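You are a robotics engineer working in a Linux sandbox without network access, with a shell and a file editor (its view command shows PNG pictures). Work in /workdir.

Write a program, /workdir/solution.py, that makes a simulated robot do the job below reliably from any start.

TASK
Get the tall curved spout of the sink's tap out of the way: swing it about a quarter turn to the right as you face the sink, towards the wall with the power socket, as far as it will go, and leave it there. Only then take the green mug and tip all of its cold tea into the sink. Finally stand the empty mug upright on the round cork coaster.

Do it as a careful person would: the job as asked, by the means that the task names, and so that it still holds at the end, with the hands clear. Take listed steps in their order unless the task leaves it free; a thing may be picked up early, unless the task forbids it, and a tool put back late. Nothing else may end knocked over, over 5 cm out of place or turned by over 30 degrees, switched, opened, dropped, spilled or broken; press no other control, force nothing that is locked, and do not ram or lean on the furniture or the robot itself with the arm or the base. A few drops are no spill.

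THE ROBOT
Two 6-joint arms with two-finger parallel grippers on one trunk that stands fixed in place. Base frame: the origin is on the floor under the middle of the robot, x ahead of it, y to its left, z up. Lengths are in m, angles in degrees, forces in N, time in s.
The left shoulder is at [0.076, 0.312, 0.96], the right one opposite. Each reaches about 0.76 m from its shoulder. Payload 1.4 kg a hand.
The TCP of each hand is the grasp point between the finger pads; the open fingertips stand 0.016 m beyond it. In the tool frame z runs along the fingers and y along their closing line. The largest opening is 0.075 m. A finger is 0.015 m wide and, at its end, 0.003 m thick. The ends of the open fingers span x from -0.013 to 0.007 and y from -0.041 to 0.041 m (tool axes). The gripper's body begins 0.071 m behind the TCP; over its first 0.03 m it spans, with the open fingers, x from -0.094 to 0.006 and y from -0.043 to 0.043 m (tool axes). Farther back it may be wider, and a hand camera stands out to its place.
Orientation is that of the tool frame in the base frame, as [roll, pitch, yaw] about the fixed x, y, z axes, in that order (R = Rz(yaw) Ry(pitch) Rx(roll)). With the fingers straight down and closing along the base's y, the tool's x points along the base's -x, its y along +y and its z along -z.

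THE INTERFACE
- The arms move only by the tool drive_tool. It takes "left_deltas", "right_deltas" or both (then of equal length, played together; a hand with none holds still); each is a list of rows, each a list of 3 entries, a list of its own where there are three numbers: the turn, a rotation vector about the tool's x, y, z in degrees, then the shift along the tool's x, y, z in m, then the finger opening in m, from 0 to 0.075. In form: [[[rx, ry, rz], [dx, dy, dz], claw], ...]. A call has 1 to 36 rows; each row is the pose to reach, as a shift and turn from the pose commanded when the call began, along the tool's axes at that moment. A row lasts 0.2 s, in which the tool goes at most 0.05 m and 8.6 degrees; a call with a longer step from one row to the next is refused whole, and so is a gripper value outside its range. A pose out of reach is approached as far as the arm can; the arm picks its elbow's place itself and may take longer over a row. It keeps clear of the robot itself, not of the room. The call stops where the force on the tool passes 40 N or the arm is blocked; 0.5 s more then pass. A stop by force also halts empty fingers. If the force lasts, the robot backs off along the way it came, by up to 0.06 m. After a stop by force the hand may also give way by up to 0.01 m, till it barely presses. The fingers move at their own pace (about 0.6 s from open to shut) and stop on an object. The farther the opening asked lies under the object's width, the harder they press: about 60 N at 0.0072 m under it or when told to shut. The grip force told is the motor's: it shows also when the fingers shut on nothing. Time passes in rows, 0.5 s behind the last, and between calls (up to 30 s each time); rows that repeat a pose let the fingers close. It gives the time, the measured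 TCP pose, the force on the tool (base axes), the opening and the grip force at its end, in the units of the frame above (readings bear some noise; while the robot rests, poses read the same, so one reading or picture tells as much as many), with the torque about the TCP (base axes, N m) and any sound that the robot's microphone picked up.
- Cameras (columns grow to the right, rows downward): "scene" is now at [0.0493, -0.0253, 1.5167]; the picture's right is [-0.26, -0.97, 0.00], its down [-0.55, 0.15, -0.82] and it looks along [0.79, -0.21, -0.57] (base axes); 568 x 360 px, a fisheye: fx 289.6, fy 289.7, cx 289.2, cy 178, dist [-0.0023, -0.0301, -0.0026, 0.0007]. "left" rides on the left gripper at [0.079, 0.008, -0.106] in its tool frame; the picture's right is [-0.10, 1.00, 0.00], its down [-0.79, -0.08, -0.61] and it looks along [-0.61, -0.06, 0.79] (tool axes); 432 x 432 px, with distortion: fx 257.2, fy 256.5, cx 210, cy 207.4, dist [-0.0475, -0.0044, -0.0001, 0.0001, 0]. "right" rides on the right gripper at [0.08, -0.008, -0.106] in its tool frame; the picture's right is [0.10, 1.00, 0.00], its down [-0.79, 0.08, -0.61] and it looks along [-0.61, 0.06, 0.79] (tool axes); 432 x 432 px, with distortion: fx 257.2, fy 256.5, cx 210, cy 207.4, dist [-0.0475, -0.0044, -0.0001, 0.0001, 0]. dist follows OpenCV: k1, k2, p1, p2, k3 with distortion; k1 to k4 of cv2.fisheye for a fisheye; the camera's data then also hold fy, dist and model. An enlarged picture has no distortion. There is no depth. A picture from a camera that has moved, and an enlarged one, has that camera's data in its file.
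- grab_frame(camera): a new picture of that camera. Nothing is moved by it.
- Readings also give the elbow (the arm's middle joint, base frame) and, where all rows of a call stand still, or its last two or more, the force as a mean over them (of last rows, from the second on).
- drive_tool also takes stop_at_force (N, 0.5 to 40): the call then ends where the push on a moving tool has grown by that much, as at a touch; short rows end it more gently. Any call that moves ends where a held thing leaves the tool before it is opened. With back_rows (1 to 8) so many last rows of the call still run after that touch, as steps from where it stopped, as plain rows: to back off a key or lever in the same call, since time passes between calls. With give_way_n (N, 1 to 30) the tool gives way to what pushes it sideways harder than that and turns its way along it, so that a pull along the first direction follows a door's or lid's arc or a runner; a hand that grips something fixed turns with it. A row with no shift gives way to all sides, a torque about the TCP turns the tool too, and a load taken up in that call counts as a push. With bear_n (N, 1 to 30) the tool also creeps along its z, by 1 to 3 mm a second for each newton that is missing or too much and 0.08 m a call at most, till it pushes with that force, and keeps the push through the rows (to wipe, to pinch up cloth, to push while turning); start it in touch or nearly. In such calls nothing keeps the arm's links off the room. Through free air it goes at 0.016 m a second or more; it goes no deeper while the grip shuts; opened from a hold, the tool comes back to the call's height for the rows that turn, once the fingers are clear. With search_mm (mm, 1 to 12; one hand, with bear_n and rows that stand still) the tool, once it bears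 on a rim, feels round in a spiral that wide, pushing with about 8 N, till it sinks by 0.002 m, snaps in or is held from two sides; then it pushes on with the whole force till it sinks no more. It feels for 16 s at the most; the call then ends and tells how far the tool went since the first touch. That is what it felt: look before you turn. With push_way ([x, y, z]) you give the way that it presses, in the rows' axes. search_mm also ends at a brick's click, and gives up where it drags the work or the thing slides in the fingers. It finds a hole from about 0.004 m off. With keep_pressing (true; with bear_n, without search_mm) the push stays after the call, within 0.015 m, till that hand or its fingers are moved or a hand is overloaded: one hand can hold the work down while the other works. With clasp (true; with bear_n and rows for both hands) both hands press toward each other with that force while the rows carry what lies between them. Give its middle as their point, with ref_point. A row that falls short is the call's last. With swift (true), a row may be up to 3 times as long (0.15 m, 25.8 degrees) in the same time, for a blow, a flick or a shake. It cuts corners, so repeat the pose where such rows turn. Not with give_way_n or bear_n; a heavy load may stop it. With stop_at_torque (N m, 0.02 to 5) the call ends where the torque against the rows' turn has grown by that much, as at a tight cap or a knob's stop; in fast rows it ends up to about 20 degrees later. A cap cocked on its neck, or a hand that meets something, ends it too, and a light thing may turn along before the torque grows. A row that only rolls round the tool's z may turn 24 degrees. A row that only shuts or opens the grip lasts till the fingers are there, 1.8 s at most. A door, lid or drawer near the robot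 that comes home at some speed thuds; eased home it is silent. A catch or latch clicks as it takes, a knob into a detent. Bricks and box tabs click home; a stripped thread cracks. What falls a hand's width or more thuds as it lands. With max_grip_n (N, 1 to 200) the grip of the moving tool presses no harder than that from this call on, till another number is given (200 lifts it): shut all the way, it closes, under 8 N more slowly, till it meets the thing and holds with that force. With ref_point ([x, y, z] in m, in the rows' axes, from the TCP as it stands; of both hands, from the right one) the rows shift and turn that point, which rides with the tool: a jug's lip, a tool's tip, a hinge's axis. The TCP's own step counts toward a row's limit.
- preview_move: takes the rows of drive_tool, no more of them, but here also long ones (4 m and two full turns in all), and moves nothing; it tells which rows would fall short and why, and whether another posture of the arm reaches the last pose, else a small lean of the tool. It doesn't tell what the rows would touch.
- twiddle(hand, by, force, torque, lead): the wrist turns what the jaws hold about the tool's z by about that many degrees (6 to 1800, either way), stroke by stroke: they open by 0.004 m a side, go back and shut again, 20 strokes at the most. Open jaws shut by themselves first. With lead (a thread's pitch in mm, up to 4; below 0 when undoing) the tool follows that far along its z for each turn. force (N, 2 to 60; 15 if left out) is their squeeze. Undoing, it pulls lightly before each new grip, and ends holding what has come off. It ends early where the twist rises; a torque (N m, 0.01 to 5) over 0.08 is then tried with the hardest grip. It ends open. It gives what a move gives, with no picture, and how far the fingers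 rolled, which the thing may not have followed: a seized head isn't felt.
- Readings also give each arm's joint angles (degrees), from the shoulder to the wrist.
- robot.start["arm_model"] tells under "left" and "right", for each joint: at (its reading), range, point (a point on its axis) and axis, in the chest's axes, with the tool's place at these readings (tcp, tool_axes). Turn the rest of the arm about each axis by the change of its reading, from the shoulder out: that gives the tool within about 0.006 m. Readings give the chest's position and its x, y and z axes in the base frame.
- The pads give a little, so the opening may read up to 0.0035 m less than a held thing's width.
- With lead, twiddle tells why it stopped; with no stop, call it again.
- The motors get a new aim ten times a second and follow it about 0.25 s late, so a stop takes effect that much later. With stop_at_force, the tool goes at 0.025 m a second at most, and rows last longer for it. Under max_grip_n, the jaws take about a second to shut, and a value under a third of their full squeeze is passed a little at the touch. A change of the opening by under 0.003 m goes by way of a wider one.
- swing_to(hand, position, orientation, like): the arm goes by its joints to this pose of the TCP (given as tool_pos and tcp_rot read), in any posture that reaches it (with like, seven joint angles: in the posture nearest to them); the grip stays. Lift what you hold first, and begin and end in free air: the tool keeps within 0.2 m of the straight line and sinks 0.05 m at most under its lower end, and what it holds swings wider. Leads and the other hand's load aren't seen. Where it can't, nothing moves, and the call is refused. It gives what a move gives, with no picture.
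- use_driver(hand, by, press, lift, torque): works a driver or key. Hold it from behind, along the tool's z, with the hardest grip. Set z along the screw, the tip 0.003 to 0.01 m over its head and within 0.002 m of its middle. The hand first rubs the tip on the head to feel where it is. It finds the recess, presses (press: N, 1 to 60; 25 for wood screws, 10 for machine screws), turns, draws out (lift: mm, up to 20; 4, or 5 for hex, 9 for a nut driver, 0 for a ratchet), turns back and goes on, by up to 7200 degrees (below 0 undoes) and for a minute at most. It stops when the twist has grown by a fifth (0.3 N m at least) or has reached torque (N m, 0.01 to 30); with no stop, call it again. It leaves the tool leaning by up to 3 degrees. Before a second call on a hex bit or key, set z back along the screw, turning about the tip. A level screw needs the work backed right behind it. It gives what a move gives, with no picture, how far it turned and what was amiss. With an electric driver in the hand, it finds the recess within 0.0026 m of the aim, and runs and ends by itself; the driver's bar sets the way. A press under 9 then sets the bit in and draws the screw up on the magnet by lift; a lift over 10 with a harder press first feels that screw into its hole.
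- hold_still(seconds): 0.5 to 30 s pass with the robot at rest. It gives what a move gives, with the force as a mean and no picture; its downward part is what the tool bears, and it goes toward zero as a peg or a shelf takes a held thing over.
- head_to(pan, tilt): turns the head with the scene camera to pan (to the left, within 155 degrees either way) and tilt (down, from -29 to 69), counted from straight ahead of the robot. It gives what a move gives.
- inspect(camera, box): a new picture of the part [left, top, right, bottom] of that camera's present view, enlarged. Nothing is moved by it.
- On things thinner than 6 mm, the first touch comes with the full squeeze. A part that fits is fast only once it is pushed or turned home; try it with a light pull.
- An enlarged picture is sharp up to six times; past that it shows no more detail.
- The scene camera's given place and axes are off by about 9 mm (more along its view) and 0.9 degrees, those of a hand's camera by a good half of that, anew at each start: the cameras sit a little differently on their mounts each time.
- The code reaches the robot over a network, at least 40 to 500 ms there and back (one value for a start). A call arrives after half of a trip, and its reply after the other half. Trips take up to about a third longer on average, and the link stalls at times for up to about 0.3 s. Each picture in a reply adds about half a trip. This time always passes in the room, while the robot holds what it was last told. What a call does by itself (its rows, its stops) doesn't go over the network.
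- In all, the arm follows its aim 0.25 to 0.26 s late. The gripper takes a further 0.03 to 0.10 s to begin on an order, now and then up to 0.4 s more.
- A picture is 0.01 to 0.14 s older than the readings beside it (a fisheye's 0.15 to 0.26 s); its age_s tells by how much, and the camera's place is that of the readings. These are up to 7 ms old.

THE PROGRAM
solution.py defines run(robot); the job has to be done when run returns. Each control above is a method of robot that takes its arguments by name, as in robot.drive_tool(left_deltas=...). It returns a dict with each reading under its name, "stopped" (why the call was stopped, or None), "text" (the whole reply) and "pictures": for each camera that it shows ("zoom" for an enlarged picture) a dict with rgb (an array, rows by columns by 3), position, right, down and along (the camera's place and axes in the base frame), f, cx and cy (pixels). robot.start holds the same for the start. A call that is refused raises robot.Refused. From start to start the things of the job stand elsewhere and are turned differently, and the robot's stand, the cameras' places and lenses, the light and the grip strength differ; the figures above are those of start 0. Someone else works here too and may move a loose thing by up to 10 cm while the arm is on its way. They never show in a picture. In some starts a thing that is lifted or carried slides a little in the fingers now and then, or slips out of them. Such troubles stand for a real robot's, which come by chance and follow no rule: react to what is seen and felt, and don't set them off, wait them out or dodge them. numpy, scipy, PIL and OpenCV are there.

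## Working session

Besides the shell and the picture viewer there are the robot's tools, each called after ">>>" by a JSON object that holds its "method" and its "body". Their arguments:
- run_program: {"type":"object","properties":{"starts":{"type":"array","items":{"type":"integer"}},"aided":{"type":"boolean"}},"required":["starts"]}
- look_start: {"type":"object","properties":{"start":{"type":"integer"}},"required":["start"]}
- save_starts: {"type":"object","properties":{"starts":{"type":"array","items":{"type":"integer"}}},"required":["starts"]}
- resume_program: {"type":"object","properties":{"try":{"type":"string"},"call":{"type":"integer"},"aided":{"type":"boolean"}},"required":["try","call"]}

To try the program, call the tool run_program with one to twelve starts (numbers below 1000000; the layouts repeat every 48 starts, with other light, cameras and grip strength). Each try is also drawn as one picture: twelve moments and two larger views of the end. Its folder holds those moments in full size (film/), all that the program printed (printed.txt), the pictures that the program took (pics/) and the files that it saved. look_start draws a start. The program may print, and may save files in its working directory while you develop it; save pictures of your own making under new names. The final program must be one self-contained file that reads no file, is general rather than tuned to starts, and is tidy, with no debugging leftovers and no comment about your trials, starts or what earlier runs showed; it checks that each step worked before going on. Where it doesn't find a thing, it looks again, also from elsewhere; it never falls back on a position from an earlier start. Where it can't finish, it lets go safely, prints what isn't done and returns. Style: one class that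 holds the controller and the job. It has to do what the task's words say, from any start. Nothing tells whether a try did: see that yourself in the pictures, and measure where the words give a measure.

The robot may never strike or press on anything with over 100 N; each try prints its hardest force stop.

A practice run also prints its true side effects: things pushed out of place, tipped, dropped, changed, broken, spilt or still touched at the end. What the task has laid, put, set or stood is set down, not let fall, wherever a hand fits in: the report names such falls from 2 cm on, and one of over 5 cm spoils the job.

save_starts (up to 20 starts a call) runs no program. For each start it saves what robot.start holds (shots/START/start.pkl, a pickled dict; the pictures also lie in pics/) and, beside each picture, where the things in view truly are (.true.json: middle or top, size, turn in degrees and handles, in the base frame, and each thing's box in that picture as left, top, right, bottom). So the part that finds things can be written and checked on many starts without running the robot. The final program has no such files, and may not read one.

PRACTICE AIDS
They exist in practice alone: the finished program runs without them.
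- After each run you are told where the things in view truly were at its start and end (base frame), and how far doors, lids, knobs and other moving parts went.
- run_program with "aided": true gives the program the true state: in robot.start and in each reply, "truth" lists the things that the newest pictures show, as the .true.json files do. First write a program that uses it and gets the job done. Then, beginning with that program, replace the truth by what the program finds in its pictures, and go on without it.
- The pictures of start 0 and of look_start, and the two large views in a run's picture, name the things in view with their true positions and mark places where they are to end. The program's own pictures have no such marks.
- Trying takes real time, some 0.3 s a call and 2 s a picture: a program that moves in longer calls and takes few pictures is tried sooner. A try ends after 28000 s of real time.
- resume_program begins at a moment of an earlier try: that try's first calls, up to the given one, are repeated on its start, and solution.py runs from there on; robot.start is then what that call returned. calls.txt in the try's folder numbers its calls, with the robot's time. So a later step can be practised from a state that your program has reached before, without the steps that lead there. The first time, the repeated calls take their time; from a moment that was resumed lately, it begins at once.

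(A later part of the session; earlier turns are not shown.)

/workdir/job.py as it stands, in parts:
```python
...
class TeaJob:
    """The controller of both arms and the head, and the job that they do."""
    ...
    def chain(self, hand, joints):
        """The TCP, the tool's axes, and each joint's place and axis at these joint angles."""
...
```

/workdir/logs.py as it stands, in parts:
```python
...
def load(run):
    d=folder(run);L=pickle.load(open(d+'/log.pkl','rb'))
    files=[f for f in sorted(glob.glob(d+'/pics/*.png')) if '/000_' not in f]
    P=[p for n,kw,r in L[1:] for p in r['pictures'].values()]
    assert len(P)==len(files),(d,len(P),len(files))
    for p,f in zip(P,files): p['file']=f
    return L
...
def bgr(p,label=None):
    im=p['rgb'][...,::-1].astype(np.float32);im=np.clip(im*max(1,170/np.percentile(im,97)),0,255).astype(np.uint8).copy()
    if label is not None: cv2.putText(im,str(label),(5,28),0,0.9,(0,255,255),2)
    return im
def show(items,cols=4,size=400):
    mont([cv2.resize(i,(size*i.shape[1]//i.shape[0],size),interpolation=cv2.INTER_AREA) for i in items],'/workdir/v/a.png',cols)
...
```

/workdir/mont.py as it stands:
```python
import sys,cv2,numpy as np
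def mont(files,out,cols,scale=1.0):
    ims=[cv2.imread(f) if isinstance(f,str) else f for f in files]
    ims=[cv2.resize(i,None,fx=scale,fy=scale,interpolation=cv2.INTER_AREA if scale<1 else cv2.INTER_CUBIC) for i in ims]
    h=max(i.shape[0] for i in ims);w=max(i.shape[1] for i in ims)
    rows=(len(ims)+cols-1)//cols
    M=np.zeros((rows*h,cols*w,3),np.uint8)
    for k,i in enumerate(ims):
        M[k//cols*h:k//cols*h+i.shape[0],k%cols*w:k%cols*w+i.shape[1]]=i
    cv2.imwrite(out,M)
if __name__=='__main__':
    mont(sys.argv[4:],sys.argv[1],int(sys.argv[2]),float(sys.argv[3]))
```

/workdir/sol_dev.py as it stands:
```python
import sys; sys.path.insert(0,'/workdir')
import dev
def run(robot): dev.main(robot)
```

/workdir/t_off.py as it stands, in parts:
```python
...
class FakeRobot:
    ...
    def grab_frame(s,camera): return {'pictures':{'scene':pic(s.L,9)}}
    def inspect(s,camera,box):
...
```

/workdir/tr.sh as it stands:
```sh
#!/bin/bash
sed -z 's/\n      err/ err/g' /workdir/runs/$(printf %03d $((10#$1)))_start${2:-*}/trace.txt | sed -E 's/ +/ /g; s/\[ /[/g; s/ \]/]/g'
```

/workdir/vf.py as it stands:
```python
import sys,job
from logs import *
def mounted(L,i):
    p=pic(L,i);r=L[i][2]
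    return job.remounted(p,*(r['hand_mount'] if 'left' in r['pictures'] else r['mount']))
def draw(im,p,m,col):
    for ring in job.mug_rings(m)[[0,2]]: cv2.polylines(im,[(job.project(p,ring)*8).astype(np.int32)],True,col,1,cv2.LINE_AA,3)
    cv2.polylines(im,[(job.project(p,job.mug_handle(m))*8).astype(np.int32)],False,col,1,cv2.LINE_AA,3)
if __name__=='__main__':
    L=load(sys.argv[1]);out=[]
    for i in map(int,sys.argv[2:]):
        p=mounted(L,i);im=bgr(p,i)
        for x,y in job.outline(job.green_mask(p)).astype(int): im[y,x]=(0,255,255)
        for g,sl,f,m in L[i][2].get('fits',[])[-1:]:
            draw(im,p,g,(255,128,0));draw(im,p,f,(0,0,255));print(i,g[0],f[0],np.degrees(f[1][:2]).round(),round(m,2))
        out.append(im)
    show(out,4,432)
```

View /workdir/v/a.png

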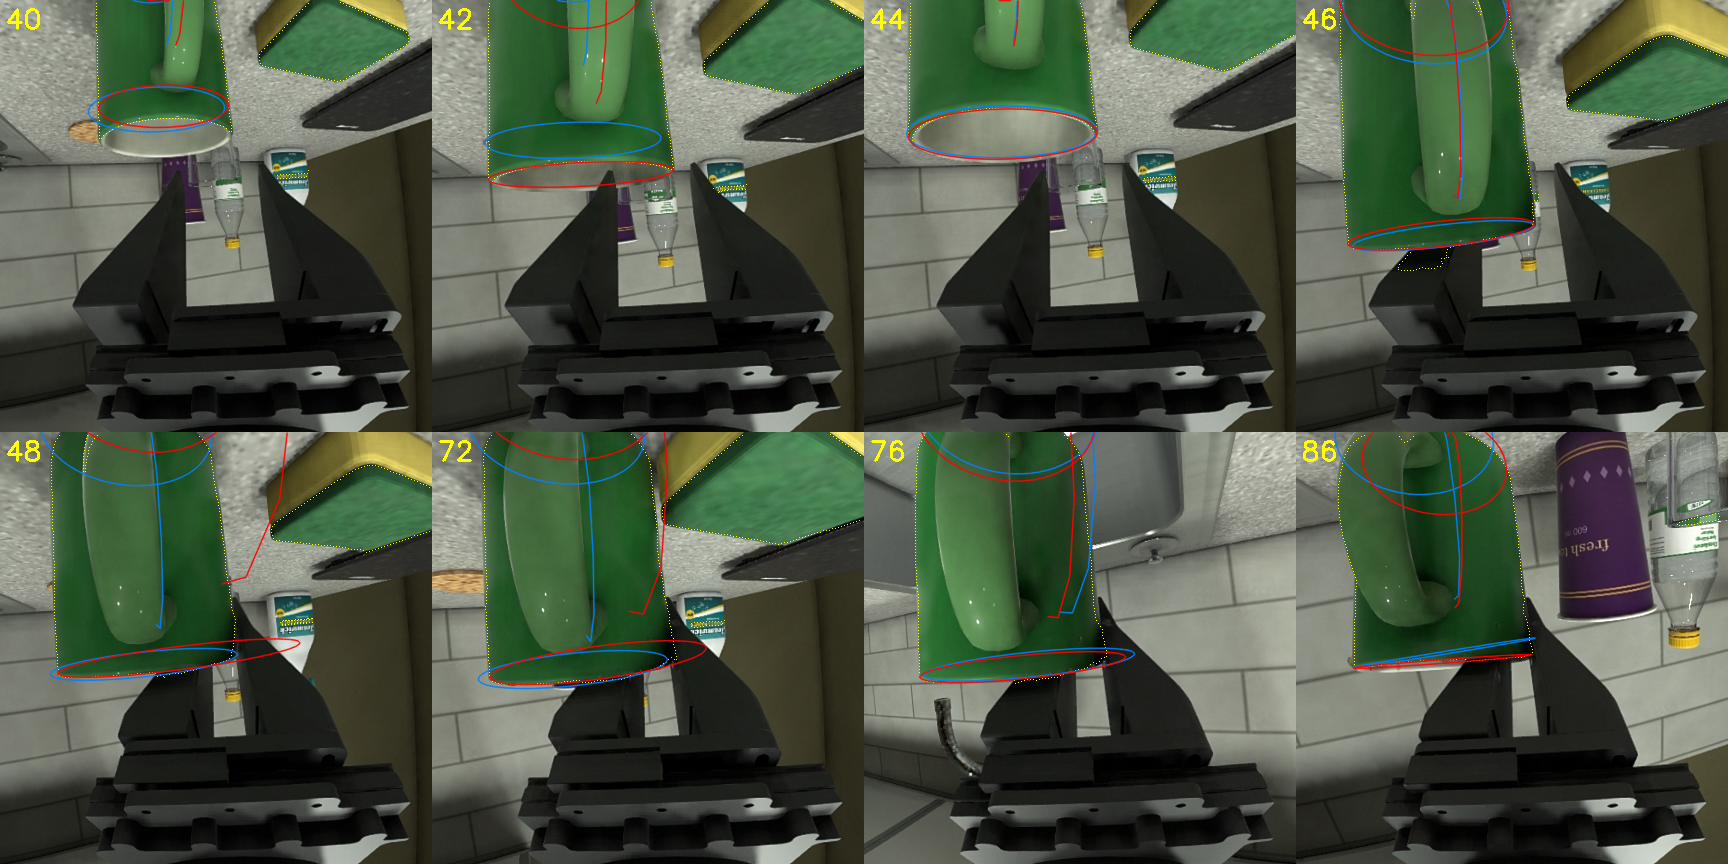

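```bash
cd /workdir && grep -h "out of reach" runs/016_start2[02]/trace.txt | grep -v SETB | cut -c1-420; ./tr.sh 16 22 | grep -v "park\| fit \|spout" | cut -c1-135 | sed -n 1,75p
```

```text
91 set_fingers<release<stand_on_coaster l [0.753 0.404 1.015] w 28.0 q [ -6  59  35  18 105  14] [0.78  0.37  0.965] 18  ['left hand out of reach, approached as far as the arm can: row 1 (row 1: the arm is stretched; short by 0.0 m and 4.0 degrees)']
49 set_fingers<release<let_go l [0.436 0.291 1.003] w 27.6 q [ -1 -11 122  20  82  -6] [0.431 0.258 0.957] 0  ["left hand out of reach, approached as far as the arm can: row 1 (row 1: the arm can't take that pose from this posture; short by 0.0 m and 3.0 degrees)"]
 10 find_sink [0.642 -0.079 0.91]
 25 find_mug [0.419 0.257 1.005] lean[1. -0.] h-96 foot [0.418 0.257 0.91] true [0.42 0.262 0.957] -97.0
 27 match_coaster [0.673 0.302 0.916]
28 pick_up l [0.39 0.288 1.054] w 39.9 q [4 -19 113 38 95 5] [0.42 0.262 0.957] 0 err [0 0 -1]
 30 find_hand_mount [0.002 -0.006 0.004]
32 close_in<pick_up l [0.427 0.291 1.047] w 39.9 q [3 -11 109 34 95 4] [0.42 0.262 0.957] 0 err [-4 -1 -2]
34 close_in<pick_up l [0.43 0.292 1.001] w 39.9 q [2 -13 124 18 93 4] [0.42 0.262 0.957] 0 err [0 -1 3]
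36 set_fingers<pick_up l [0.43 0.292 1.002] w 11.3 q [2 -13 124 18 93 4] [0.429 0.259 0.959] 2 err [1 -1 3]
 held ahead -12 left -30 depth 19.4 pitch 43 side -0
 held ahead -4 left -34 depth 20.1 pitch 45 side 0
38 pick_up l [0.428 0.293 1.041] w 10.1 q [2 -13 114 29 93 4] [0.427 0.261 0.995] 3 err [-1 0 -8]
 held ahead -4 left -33 depth 19.7 pitch 48 side 1
40 tip<pour l [0.593 0.107 1.04] w 10.1 q [19 45 36 57 86 -6] [0.569 0.09 0.988] 7 err [1 4 -1]
 held ahead -4 left -34 depth 22.2 pitch 48 side -0
42 tip<pour l [0.645 0.042 1.047] w 10.0 q [26 40 59 22 84 -64] [0.65 0.056 0.966] 45 err [1 1 -12]
43 tip<pour l [0.573 0.01 1.089] w 9.9 q [32 33 111 -67 86 -113] [0.621 0.015 1.025] 111 stopped in row 27 (left hand): the arm was blo
SETBACK the left arm stopped: stopped in row 27 (left hand): the arm was blocked; the commanded pose is now the measured one
44 tip<let_go l [0.589 0.105 1.058] w 9.8 q [19 37 47 49 86 -6] [0.571 0.083 1.01] 2 err [-3 2 21]
45 carry<let_go l [0.592 0.107 1.065] w 9.8 q [19 37 46 49 86 -6] [0.574 0.084 1.017] 2 err [-4 3 33]
46 carry<let_go l [0.426 0.292 1.036] w 9.8 q [-2 -11 111 33 82 -6] [0.417 0.26 0.993] 0 err [-1 3 4]
47 carry<lower<let_go l [0.435 0.29 1.002] w 9.7 q [-1 -11 122 20 82 -6] [0.43 0.259 0.96] 4 err [9 0 24]
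48 lower<let_go l [0.435 0.29 1.002] w 9.7 q [-1 -11 122 20 82 -6] [0.429 0.259 0.96] 4 err [8 0 23]
49 set_fingers<release<let_go l [0.436 0.291 1.003] w 27.6 q [-1 -11 122 20 82 -6] [0.431 0.258 0.957] 0 ["left hand out of reach, appr
SETBACK the left arm stopped: out of reach
50 set_fingers<release<let_go l [0.439 0.29 0.999] w 27.6 q [-1 -12 125 14 82 -6] [0.431 0.258 0.958] 0 err [3 -2 -4]
51 release<let_go l [0.43 0.289 1.024] w 27.6 q [-1 -12 117 26 83 -6] [0.43 0.261 0.957] 0 err [-5 -3 -27]
52 release<let_go l [0.429 0.289 1.091] w 27.6 q [-1 -12 102 39 83 -6] [0.43 0.261 0.957] 0 err [-6 -3 -20]
 56 find_mug [0.429 0.256 1.005] lean[1. 0.] h-87 foot [0.427 0.256 0.91] true [0.43 0.261 0.957] -86.0
 58 match_coaster [0.674 0.302 0.916]
59 pick_up l [0.4 0.287 1.053] w 39.8 q [4 -16 112 38 95 5] [0.43 0.261 0.957] 0 err [1 0 -1]
 61 find_hand_mount [0.002 -0.006 0.003]
63 close_in<pick_up l [0.436 0.29 1.048] w 39.8 q [3 -9 108 34 95 4] [0.43 0.261 0.957] 0 err [-4 0 -2]
65 close_in<pick_up l [0.438 0.292 1.001] w 39.8 q [2 -12 123 17 94 4] [0.43 0.261 0.957] 0 err [0 0 1]
67 set_fingers<pick_up l [0.439 0.291 1.002] w 10.6 q [2 -12 123 17 93 4] [0.436 0.259 0.958] 1 err [1 -1 2]
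 held ahead -10 left -30 depth 18.6 pitch 40 side 1
 held ahead -6 left -33 depth 20.7 pitch 44 side 0
69 pick_up l [0.439 0.293 1.045] w 9.0 q [2 -12 113 27 93 4] [0.44 0.26 0.999] 5 err [1 0 -4]
 held ahead -7 left -33 depth 20.6 pitch 50 side -0
71 tip<pour l [0.586 0.109 1.04] w 9.0 q [20 45 34 60 92 2] [0.564 0.091 0.982] 9 err [1 2 1]
 held ahead -9 left -34 depth 15.3 pitch 49 side -1
73 tip<pour l [0.644 0.035 1.068] w 9.0 q [26 40 56 24 84 -64] [0.655 0.049 0.992] 49 err [4 1 5]
74 tip<pour l [0.562 0.008 1.111] w 9.0 q [33 32 112 -71 87 -113] [0.613 0.017 1.05] 116 err [1 2 -1]
 held ahead -7 left -33 depth 21.6 pitch 50 side 0
77 tip<pour l [0.634 0.028 1.07] w 9.0 q [28 32 74 5 84 -72] [0.656 0.041 0.985] 59 err [-3 -1 9]
 78 tea_in_sight 0.0
79 tip<pour l [0.59 0.105 1.035] w 8.8 q [21 46 34 59 91 0] [0.569 0.084 0.986] 7 err [3 -1 -3]
 held ahead -7 left -34 depth 20.6 pitch 50 side -0
81 carry<stand_on_coaster l [0.66 0.336 1.043] w 8.8 q [-2 48 34 50 98 10] [0.66 0.301 0.995] 3 err [0 -1 9]
 held ahead -5 left -33 depth 20.4 pitch 50 side -0
 held ahead -32 left -46 depth 20.1 pitch 45 side -4
 83 match_coaster [0.671 0.301 0.916]
 83 sight_coaster [-0.027 -0.013 0.]
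84 carry<lower<stand_on_coaster l [0.685 0.355 1.013] w 8.8 q [-4 52 34 44 100 15] [0.689 0.32 0.967] 5 err [2 1 25]
85 lower<stand_on_coaster l [0.686 0.355 1.011] w 8.8 q [-4 52 34 43 99 14] [0.69 0.32 0.967] 5 err [3 0 24]
 held ahead -29 left -40 depth 16.5 pitch 45 side -4
 86 match_coaster [0.672 0.3 0.916]
 86 sight_coaster [0.009 0.008 0.]
87 carry<stand_on_coaster l [0.68 0.358 1.022] w 8.8 q [-3 51 34 44 102 17] [0.688 0.326 0.975] 5 err [-1 2 -3]
88 carry<lower<stand_on_coaster l [0.678 0.343 1.011] w 8.8 q [-3 52 34 46 96 11] [0.679 0.308 0.965] 3 err [-1 2 21]
89 lower<stand_on_coaster l [0.678 0.342 1.01] w 8.8 q [-3 52 34 45 96 11] [0.68 0.307 0.965] 3 err [0 1 19]
 held ahead -23 left -41 depth 12.5 pitch 45 side -3
 90 match_coaster [0.673 0.301 0.916]
 90 sight_coaster [-0. -0.004 0.]
91 set_fingers<release<stand_on_coaster l [0.68 0.342 1.006] w 27.7 q [-3 52 34 45 96 11] [0.681 0.308 0.963] 0 err [1 1 16]
92 release<stand_on_coaster l [0.678 0.341 1.036] w 27.7 q [-3 49 34 44 96 11] [0.681 0.308 0.963] 0 err [0 0 -15]
93 release<stand_on_coaster l [0.504 0.307 1.11] w 27.7 q [1 10 73 51 98 14] [0.681 0.308 0.963] 0 err [1 1 -1]
 97 find_mug [0.681 0.303 1.01] lean[0. 0.] h-63 foot [0.681 0.303 0.915] true [0.681 0.308 0.963] -58.0
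 99 match_coaster [0.673 0.302 0.916]
```

```bash
cd /workdir && ./tr.sh 16 12 | grep -v "park\| fit \|spout\|close_in\|match_co\|hand_mount" | cut -c1-135 | sed -n 1,85p
```

```text
 10 find_sink [0.696 -0.025 0.91]
 34 find_mug [0.492 0.403 1.006] lean[1. 1.] h135 foot [0.491 0.402 0.911] true [0.494 0.407 0.957] -162.0
37 pick_up l [0.469 0.441 1.057] w 40.2 q [-27 5 93 37 64 -24] [0.494 0.407 0.957] 0 err [-1 2 1]
47 set_fingers<pick_up l [0.505 0.438 0.985] w 11.5 q [-24 11 104 17 65 -22] [0.492 0.407 0.958] 1 err [1 0 6]
 held ahead -7 left -33 depth 16.2 pitch 34 side -1
 held ahead -9 left -36 depth 17.4 pitch 35 side -2
49 pick_up l [0.503 0.437 1.02] w 9.6 q [-24 11 95 28 65 -22] [0.494 0.406 0.99] 4 err [-1 0 -9]
 held ahead -10 left -35 depth 18.0 pitch 42 side -3
51 tip<pour l [0.595 0.345 1.069] w 0.1 q [-9 24 69 35 72 -13] [0.574 0.416 0.957] 0 stopped in row 10 (left hand): the held thing left
SETBACK the left arm stopped: stopped in row 10 (left hand): the held thing left the tool; the commanded pose is now the measured one
52 set_fingers<release<let_go l [0.595 0.346 1.069] w 27.8 q [-9 24 69 35 72 -13] [0.574 0.416 0.957] 0 err [0 1 0]
53 release<let_go l [0.595 0.346 1.069] w 27.8 q [-9 24 69 35 72 -13] [0.574 0.416 0.957] 0 err [0 1 0]
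54 release<let_go l [0.504 0.368 1.129] w 27.8 q [-15 7 76 45 68 -17] [0.574 0.416 0.957] 0 err [1 2 0]
 58 find_mug [0.573 0.411 1.005] lean[0. -0.] h18 foot [0.572 0.411 0.91] true [0.574 0.416 0.957] -124.0
61 pick_up l [0.535 0.431 1.054] w 40.0 q [-14 14 84 32 96 5] [0.574 0.416 0.957] 0 err [0 0 -1]
71 set_fingers<pick_up l [0.571 0.45 0.983] w 12.2 q [-15 25 85 21 96 4] [0.578 0.417 0.958] 1 err [2 -2 8]
 held ahead -9 left -33 depth 16.6 pitch 38 side -1
 held ahead -5 left -32 depth 17.1 pitch 41 side 1
73 pick_up l [0.576 0.454 1.038] w 0.0 q [-15 24 74 31 96 4] [0.576 0.43 0.957] 0 err [7 2 14]
SETBACK the mug is not in the fingers
74 set_fingers<release<let_go l [0.571 0.453 1.034] w 28.1 q [-15 24 74 32 96 4] [0.576 0.43 0.957] 0 err [2 0 9]
75 release<let_go l [0.568 0.451 1.052] w 28.1 q [-15 25 68 38 96 4] [0.576 0.43 0.957] 0 err [-1 -1 1]
76 release<let_go l [0.509 0.427 1.109] w 28.1 q [-14 13 71 48 97 4] [0.576 0.43 0.957] 0 err [3 2 -2]
 80 find_mug [0.575 0.425 1.005] lean[0. -0.] h18 foot [0.575 0.425 0.91] true [0.576 0.43 0.957] -119.0
83 pick_up l [0.536 0.444 1.054] w 39.8 q [-15 16 82 32 96 5] [0.576 0.43 0.957] 0 err [0 0 -1]
93 set_fingers<pick_up l [0.57 0.464 0.982] w 12.8 q [-16 26 84 22 96 4] [0.578 0.431 0.958] 1 err [0 -1 7]
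 held ahead -7 left -34 depth 17.2 pitch 39 side -1
 held ahead -6 left -32 depth 17.5 pitch 40 side 1
95 pick_up l [0.566 0.466 1.022] w 11.5 q [-16 26 74 33 96 3] [0.575 0.434 0.994] 1 err [-4 0 -4]
 held ahead -5 left -32 depth 18.0 pitch 43 side 1
97 tip<pour l [0.632 0.162 1.044] w 10.7 q [14 47 33 53 89 -3] [0.619 0.131 1.016] 2 err [-1 5 2]
 held ahead -5 left -33 depth 17.3 pitch 45 side 2
99 tip<pour l [0.692 0.105 1.048] w 10.6 q [19 44 52 22 84 -63] [0.687 0.108 0.995] 49 err [0 3 -13]
100 tip<pour l [0.62 0.062 1.116] w 9.3 q [24 36 103 -68 81 -114] [0.651 0.071 1.092] 119 err [2 0 4]
 held ahead -5 left -32 depth 20.7 pitch 50 side 1
103 tip<pour l [0.685 0.09 1.065] w 7.3 q [21 39 65 8 84 -73] [0.69 0.083 1.009] 60 err [-4 -1 5]
 104 tea_in_sight 0.0
105 tip<pour l [0.61 0.161 1.034] w 6.6 q [17 47 33 59 103 14] [0.615 0.123 1.005] 11 err [-1 0 -4]
 held ahead -1 left -34 depth 17.9 pitch 57 side 1
107 carry<stand_on_coaster l [0.672 0.326 1.039] w 6.5 q [-1 49 34 47 100 13] [0.691 0.292 1.015] 20 err [-4 0 9]
 held ahead -0 left -34 depth 17.0 pitch 57 side 2
 held ahead 1 left -38 depth 16.3 pitch 58 side 3
 109 sight_coaster [-0.001 -0.005 0.]
110 carry<lower<stand_on_coaster l [0.676 0.331 0.994] w 6.5 q [-1 54 33 47 100 12] [0.693 0.296 0.968] 16 err [-2 0 10]
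111 lower<stand_on_coaster l [0.677 0.33 0.993] w 6.5 q [-1 54 33 47 100 12] [0.695 0.297 0.968] 16 err [0 0 9]
 held ahead 4 left -37 depth 13.1 pitch 58 side 3
 112 sight_coaster [0.004 0.003 0.]
113 set_fingers<release<stand_on_coaster l [0.683 0.331 0.993] w 27.7 q [-1 53 35 44 100 12] [0.699 0.31 0.965] 4 err [5 0 9]
114 release<stand_on_coaster l [0.679 0.331 1.04] w 27.7 q [-1 50 32 46 100 11] [0.699 0.313 0.963] 0 err [2 1 -11]
115 release<stand_on_coaster l [0.511 0.286 1.108] w 27.7 q [6 13 70 52 104 16] [0.699 0.313 0.963] 0 err [6 0 -3]
 119 find_mug [0.702 0.311 1.007] lean[1. -0.] h-81 foot [0.701 0.311 0.912] true [0.699 0.313 0.963] -78.0
SETBACK the mug does not stand squarely on the coaster
 123 find_mug [0.702 0.311 1.007] lean[1. -0.] h-81 foot [0.702 0.311 0.912] true [0.699 0.313 0.963] -78.0
126 pick_up l [0.666 0.339 1.064] w 39.5 q [-2 46 34 47 97 5] [0.699 0.313 0.963] 0 err [-2 1 7]
136 set_fingers<pick_up l [0.702 0.35 0.988] w 13.4 q [-3 56 33 39 96 4] [0.7 0.315 0.965] 2 err [1 -2 7]
 held ahead -7 left -35 depth 19.1 pitch 37 side -1
 held ahead -9 left -31 depth 19.5 pitch 40 side 1
138 pick_up l [0.696 0.351 1.022] w 12.5 q [-3 52 35 39 97 3] [0.696 0.317 0.996] 6 err [0 -1 -7]
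 held ahead -8 left -31 depth 18.8 pitch 40 side 1
140 carry<stand_on_coaster l [0.701 0.328 1.032] w 12.5 q [-1 52 34 38 97 4] [0.7 0.297 1.007] 7 err [-1 3 -4]
 held ahead -9 left -31 depth 18.4 pitch 40 side 0
 held ahead -6 left -33 depth 17.7 pitch 40 side 1
 142 sight_coaster [-0.001 0.002 0.]
143 carry<lower<stand_on_coaster l [0.706 0.328 1.002] w 12.5 q [-1 55 34 38 95 3] [0.703 0.293 0.977] 5 err [-2 1 13]
144 lower<stand_on_coaster l [0.705 0.328 0.99] w 12.5 q [-1 56 34 38 95 3] [0.702 0.293 0.965] 4 err [-3 1 1]
 held ahead -4 left -36 depth 17.2 pitch 41 side 1
 145 sight_coaster [-0. -0.001 -0.]
146 set_fingers<release<stand_on_coaster l [0.706 0.327 0.991] w 27.5 q [-1 56 34 38 95 3] [0.703 0.294 0.963] 0 err [-2 0 2]
147 release<stand_on_coaster l [0.709 0.326 1.037] w 27.5 q [-1 52 33 36 95 3] [0.703 0.294 0.963] 0 err [1 -1 -14]
148 release<stand_on_coaster l [0.506 0.301 1.111] w 27.5 q [2 4 84 39 97 5] [0.703 0.294 0.963] 0 err [5 0 0]
 152 find_mug [0.706 0.292 1.008] lean[0. 0.] h-78 foot [0.706 0.292 0.913] true [0.703 0.294 0.963] -75.0
```

```bash
cd /workdir && ls runs/016_start9/film runs/016_start22/film; sed -n 12,20p runs/016_start9/calls.txt | cut -c1-100; sed -n 41,46p runs/016_start22/calls.txt | cut -c1-100; python3 - <<'E'
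from logs import *
L=load('16:22')
for i in (42,43,44,73,74): print(i,L[i][2]['time_s'],L[i][2]['left_contact_force'],L[i][2]['left_ft_torque'],L[i][2]['left_elbow'],len(L[i][1]['left_deltas']))
print(L[43][2]['text'][:400])
import job
class R: start=pickle.load(open('shots/9/start.pkl','rb'))
J=job.TeaJob(R)
for e in (34,28,24,20,16,12,8):
    best=max(np.linalg.norm((lambda c:c[0]+0.016*c[1][:,2]-c[2][1])(J.chain('right',np.array([0,70,e,w,90,0.])))) for w in np.arange(-45,-10,1.))
    print(e,best)
print(J.chain('left',np.array([32,33,111,-67,86,-113.]))[2],J.arms['left']['low'],J.arms['left']['high'])
E
```

```text
runs/016_start22/film:
00_0s.png
01_17s.png
02_35s.png
03_51s.png
04_58s.png
05_80s.png
06_98s.png
07_117s.png
08_126s.png
09_162s.png
10_191s.png
11_197s.png

runs/016_start9/film:
00_0s.png
01_16s.png
02_25s.png
03_46s.png
04_56s.png
05_69s.png
06_86s.png
07_88s.png
08_108s.png
09_120s.png
10_136s.png
11_151s.png
12 17.8 s inspect
13 25.1 s drive_tool
14 33.5 s drive_tool
15 34.9 s drive_tool
16 37.0 s drive_tool
17 40.0 s drive_tool
18 42.1 s drive_tool
19 44.2 s drive_tool
20 46.3 s drive_tool
41 75.0 s grab_frame
42 79.6 s drive_tool
43 86.4 s drive_tool
44 92.1 s drive_tool
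45 93.6 s drive_tool
46 97.8 s drive_tool
42 79.6 [8.1, -3.7, -2.3] [-0.03, 0.0, -0.01] [0.2274, 0.2198, 1.1638] 18
43 86.4 [-0.5, 0.3, -1.2] [-0.04, 0.1, 0.0] [0.1969, 0.2131, 1.182] 27
44 92.1 [-6.1, 1.1, -7.8] [0.09, -0.16, 0.06] [0.2284, 0.241, 1.1694] 24
73 143.6 [7.7, -3.8, 1.1] [0.0, -0.07, 0.0] [0.2291, 0.2161, 1.1624] 19
74 149.9 [-3.7, 3.3, -1.7] [-0.01, 0.24, -0.06] [0.1947, 0.2128, 1.1861] 27
time_s: 86.4
left_tool_pos: [0.5727, 0.0097, 1.0886]
left_tcp_rot: [76.1, -23.0, 59.1]
left_contact_force: [-0.5, 0.3, -1.2]
left_ft_torque: [-0.04, 0.1, 0.0]
left_width: 0.0099
left_grasp_force: 59.8
left_joint angles: [32.3, 32.9, 0.0, 111.3, -67.1, 86.0, -112.7]
left_elbow: [0.1969, 0.2131, 1.182]
right_tool_pos: [0.2517, -0.5266, 1.1591]
right_tcp_rot: [179.8, 49.9, 130.1]
right_contact_force:
34 0.768262885645823
28 0.772308672014592
24 0.7742266934245606
20 0.7755185383248167
16 0.7761826299385491
12 0.7762181565960266
8 0.7756250727139657
[[0.06  0.3   0.919]
 [0.077 0.289 0.96 ]
 [0.199 0.213 1.181]
 [0.362 0.111 1.019]
 [0.416 0.078 1.074]
 [0.451 0.053 1.043]] [-145.  -85.    5.  -79.    5. -115.] [170. 115. 172.  85. 175. 115.]
```

View /workdir/runs/016_start9/film.png

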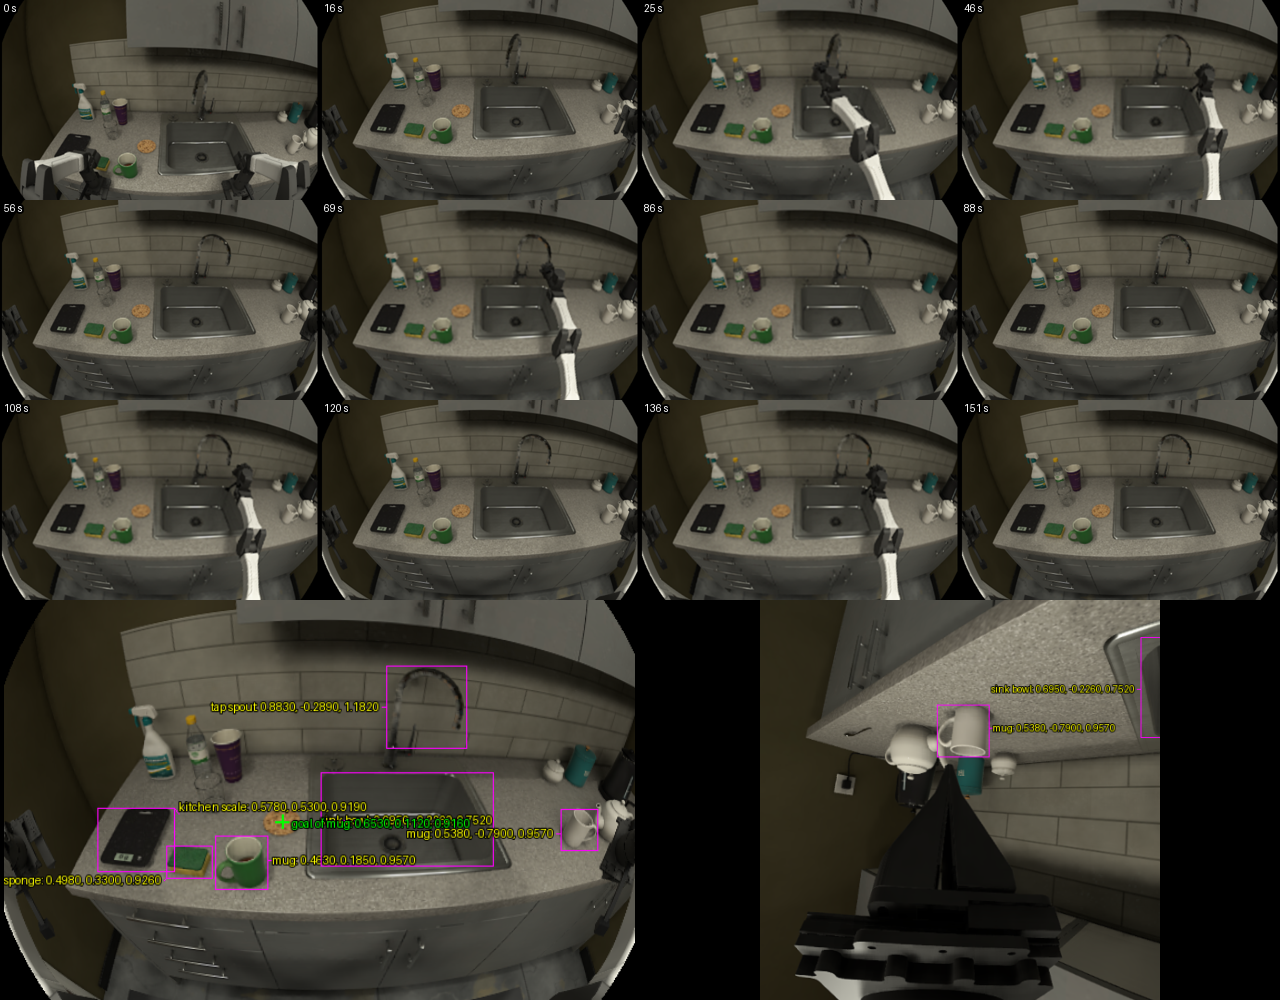

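```bash
cd /workdir && cat > solution.py <<'E'
def run(robot):
    robot.grab_frame(camera="right")
    robot.inspect(camera="right",box=[110,60,310,260])
E
```

```text
(no output)
```

>>> {"method": "resume_program", "body": {"try": "016_start9", "call": 14}}

```text
start 9: the program ran to its end; ended at 34 s after 2 calls; force stops 0; side effects: counter sink tap spout is still touched; counter sink tap spout was not taken as far as it goes; picture: runs/017_start9/film.png
truly, at the start (base frame, m): tap spout middle [0.861, -0.187, 1.182], turned to -30.0 degrees (shut 0.0, open 60.0); mug middle [0.463, 0.185, 0.957], turned 130.0 degrees; sink bowl middle [0.695, -0.226, 0.752], turned -90.0 degrees; coaster top [0.653, 0.112, 0.916], turned 83.0 degrees; sponge middle [0.498, 0.33, 0.926]; kitchen scale tare button middle [0.492, 0.475, 0.929], slid to -0.0 (shut 0.0, open 0.002); kitchen scale middle [0.578, 0.53, 0.919], turned -90.0 degrees; top service counter drawer middle [0.625, 0.443, 0.779], slid to 0.0 (shut 0.0, open 0.475); coaster middle [0.653, 0.112, 0.913], turned 83.0 degrees; tumbler middle [0.721, 0.32, 0.956], turned -90.0 degrees; second service counter drawer middle [0.625, 0.443, 0.635], slid to 0.0 (shut 0.0, open 0.475)
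truly, at the end (base frame, m): tap spout middle [0.876, -0.284, 1.182], turned to 48.4 degrees (shut 0.0, open 60.0); mug middle [0.463, 0.185, 0.957], turned 130.0 degrees; sink bowl middle [0.695, -0.226, 0.752], turned -90.0 degrees; coaster top [0.653, 0.112, 0.916], turned 83.0 degrees; tap lever middle [0.928, -0.285, 0.982], turned to -0.0 degrees (shut 0.0, open 40.0); kitchen scale tare button middle [0.492, 0.475, 0.929], slid to -0.0 (shut 0.0, open 0.002); sink stopper middle [0.922, -0.036, 0.926], turned -90.0 degrees; sponge middle [0.498, 0.33, 0.926]; kitchen scale middle [0.578, 0.53, 0.919], turned -90.0 degrees
truly, parts that move: tap spout turns from 0 (shut) to 60 (open) degrees: -30 at the start, -30 to 48.4 on the way, 48.4 at the end; kitchen scale tare button slides from 0 (shut) to 2 (open) mm: -0 at the start, -0 to -0 on the way, -0 at the end; top service counter drawer slides from 0 (shut) to 475 (open) mm: 0 at the start, 0 to 0 on the way, 0 at the end; second service counter drawer slides from 0 (shut) to 475 (open) mm: 0 at the start, 0 to 0 on the way, 0 at the end; tap lever turns from 0 (shut) to 40 (open) degrees: -0 at the start, -0 to -0 on the way, -0 at the end
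```

>>> {"method": "resume_program", "body": {"try": "016_start9", "call": 31}}

```text
start 9: the program ran to its end; ended at 70 s after 2 calls; force stops 0; side effects: counter sink tap spout is still touched; picture: runs/018_start9/film.png
truly, at the start (base frame, m): tap spout middle [0.861, -0.187, 1.182], turned to -30.0 degrees (shut 0.0, open 60.0); mug middle [0.463, 0.185, 0.957], turned 130.0 degrees; sink bowl middle [0.695, -0.226, 0.752], turned -90.0 degrees; coaster top [0.653, 0.112, 0.916], turned 83.0 degrees; sponge middle [0.498, 0.33, 0.926]; kitchen scale tare button middle [0.492, 0.475, 0.929], slid to -0.0 (shut 0.0, open 0.002); kitchen scale middle [0.578, 0.53, 0.919], turned -90.0 degrees; top service counter drawer middle [0.625, 0.443, 0.779], slid to 0.0 (shut 0.0, open 0.475); coaster middle [0.653, 0.112, 0.913], turned 83.0 degrees; tumbler middle [0.721, 0.32, 0.956], turned -90.0 degrees; second service counter drawer middle [0.625, 0.443, 0.635], slid to 0.0 (shut 0.0, open 0.475)
truly, at the end (base frame, m): tap spout middle [0.88, -0.287, 1.182], turned to 52.0 degrees (shut 0.0, open 60.0); mug middle [0.463, 0.185, 0.957], turned 130.0 degrees; sink bowl middle [0.695, -0.226, 0.752], turned -90.0 degrees; coaster top [0.653, 0.112, 0.916], turned 83.0 degrees; tap lever middle [0.928, -0.285, 0.982], turned to -0.0 degrees (shut 0.0, open 40.0); kitchen scale tare button middle [0.492, 0.475, 0.929], slid to -0.0 (shut 0.0, open 0.002); sponge middle [0.498, 0.33, 0.926]; sink stopper middle [0.922, -0.036, 0.926], turned -90.0 degrees; kitchen scale middle [0.578, 0.53, 0.919], turned -90.0 degrees
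truly, parts that move: tap spout turns from 0 (shut) to 60 (open) degrees: -30 at the start, -30 to 52 on the way, 52 at the end; kitchen scale tare button slides from 0 (shut) to 2 (open) mm: -0 at the start, -0 to -0 on the way, -0 at the end; top service counter drawer slides from 0 (shut) to 475 (open) mm: 0 at the start, 0 to 0 on the way, 0 at the end; second service counter drawer slides from 0 (shut) to 475 (open) mm: 0 at the start, 0 to 0 on the way, 0 at the end; tap lever turns from 0 (shut) to 40 (open) degrees: -0 at the start, -0 to -0 on the way, -0 at the end
```

```bash
cd /workdir && cp sol_dev.py solution.py; ls runs/017_start9/pics runs/018_start9/pics | tail -14; python3 - <<'E'
from logs import *
fs=sorted(glob.glob('runs/017_start9/pics/*.png'))[-2:]+sorted(glob.glob('runs/018_start9/pics/*.png'))[-2:]
show([bgr({'rgb':cv2.imread(f)[...,::-1]}) for f in fs],4,400)
E
```

```text
runs/017_start9/pics:
020_right.json
020_right.png
021_zoom.json
021_zoom.png

runs/018_start9/pics:
044_right.json
044_right.png
045_zoom.json
045_zoom.png
```

View /workdir/v/a.png

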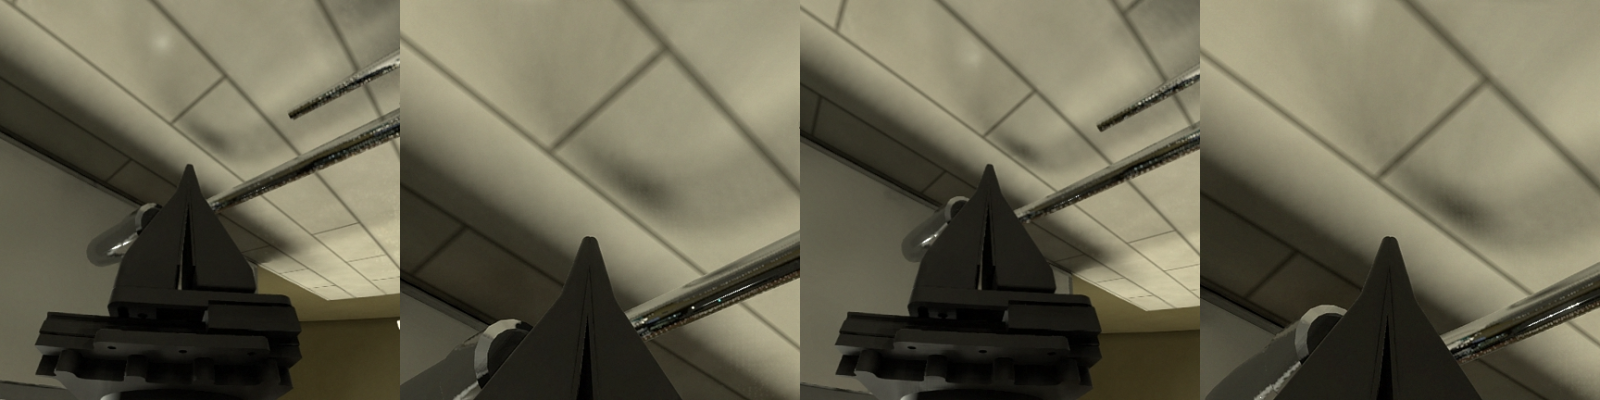

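```bash
cd /workdir && python3 - <<'E'
from vf import *
out=[]
for run,i in [('16:12',34),('16:12',58),('16:20',34),('16:20',98),('16:12',40),('16:12',64),('16:12',48),('16:12',72)]:
    L=load(run);p=mounted(L,i);im=bgr(p,f'{run} {i}');print(im.shape)
    out.append(im)
show(out,4,360)
E
```

```text
(568, 568, 3)
(568, 568, 3)
(568, 568, 3)
(568, 568, 3)
(432, 432, 3)
(432, 432, 3)
(432, 432, 3)
(432, 432, 3)
```

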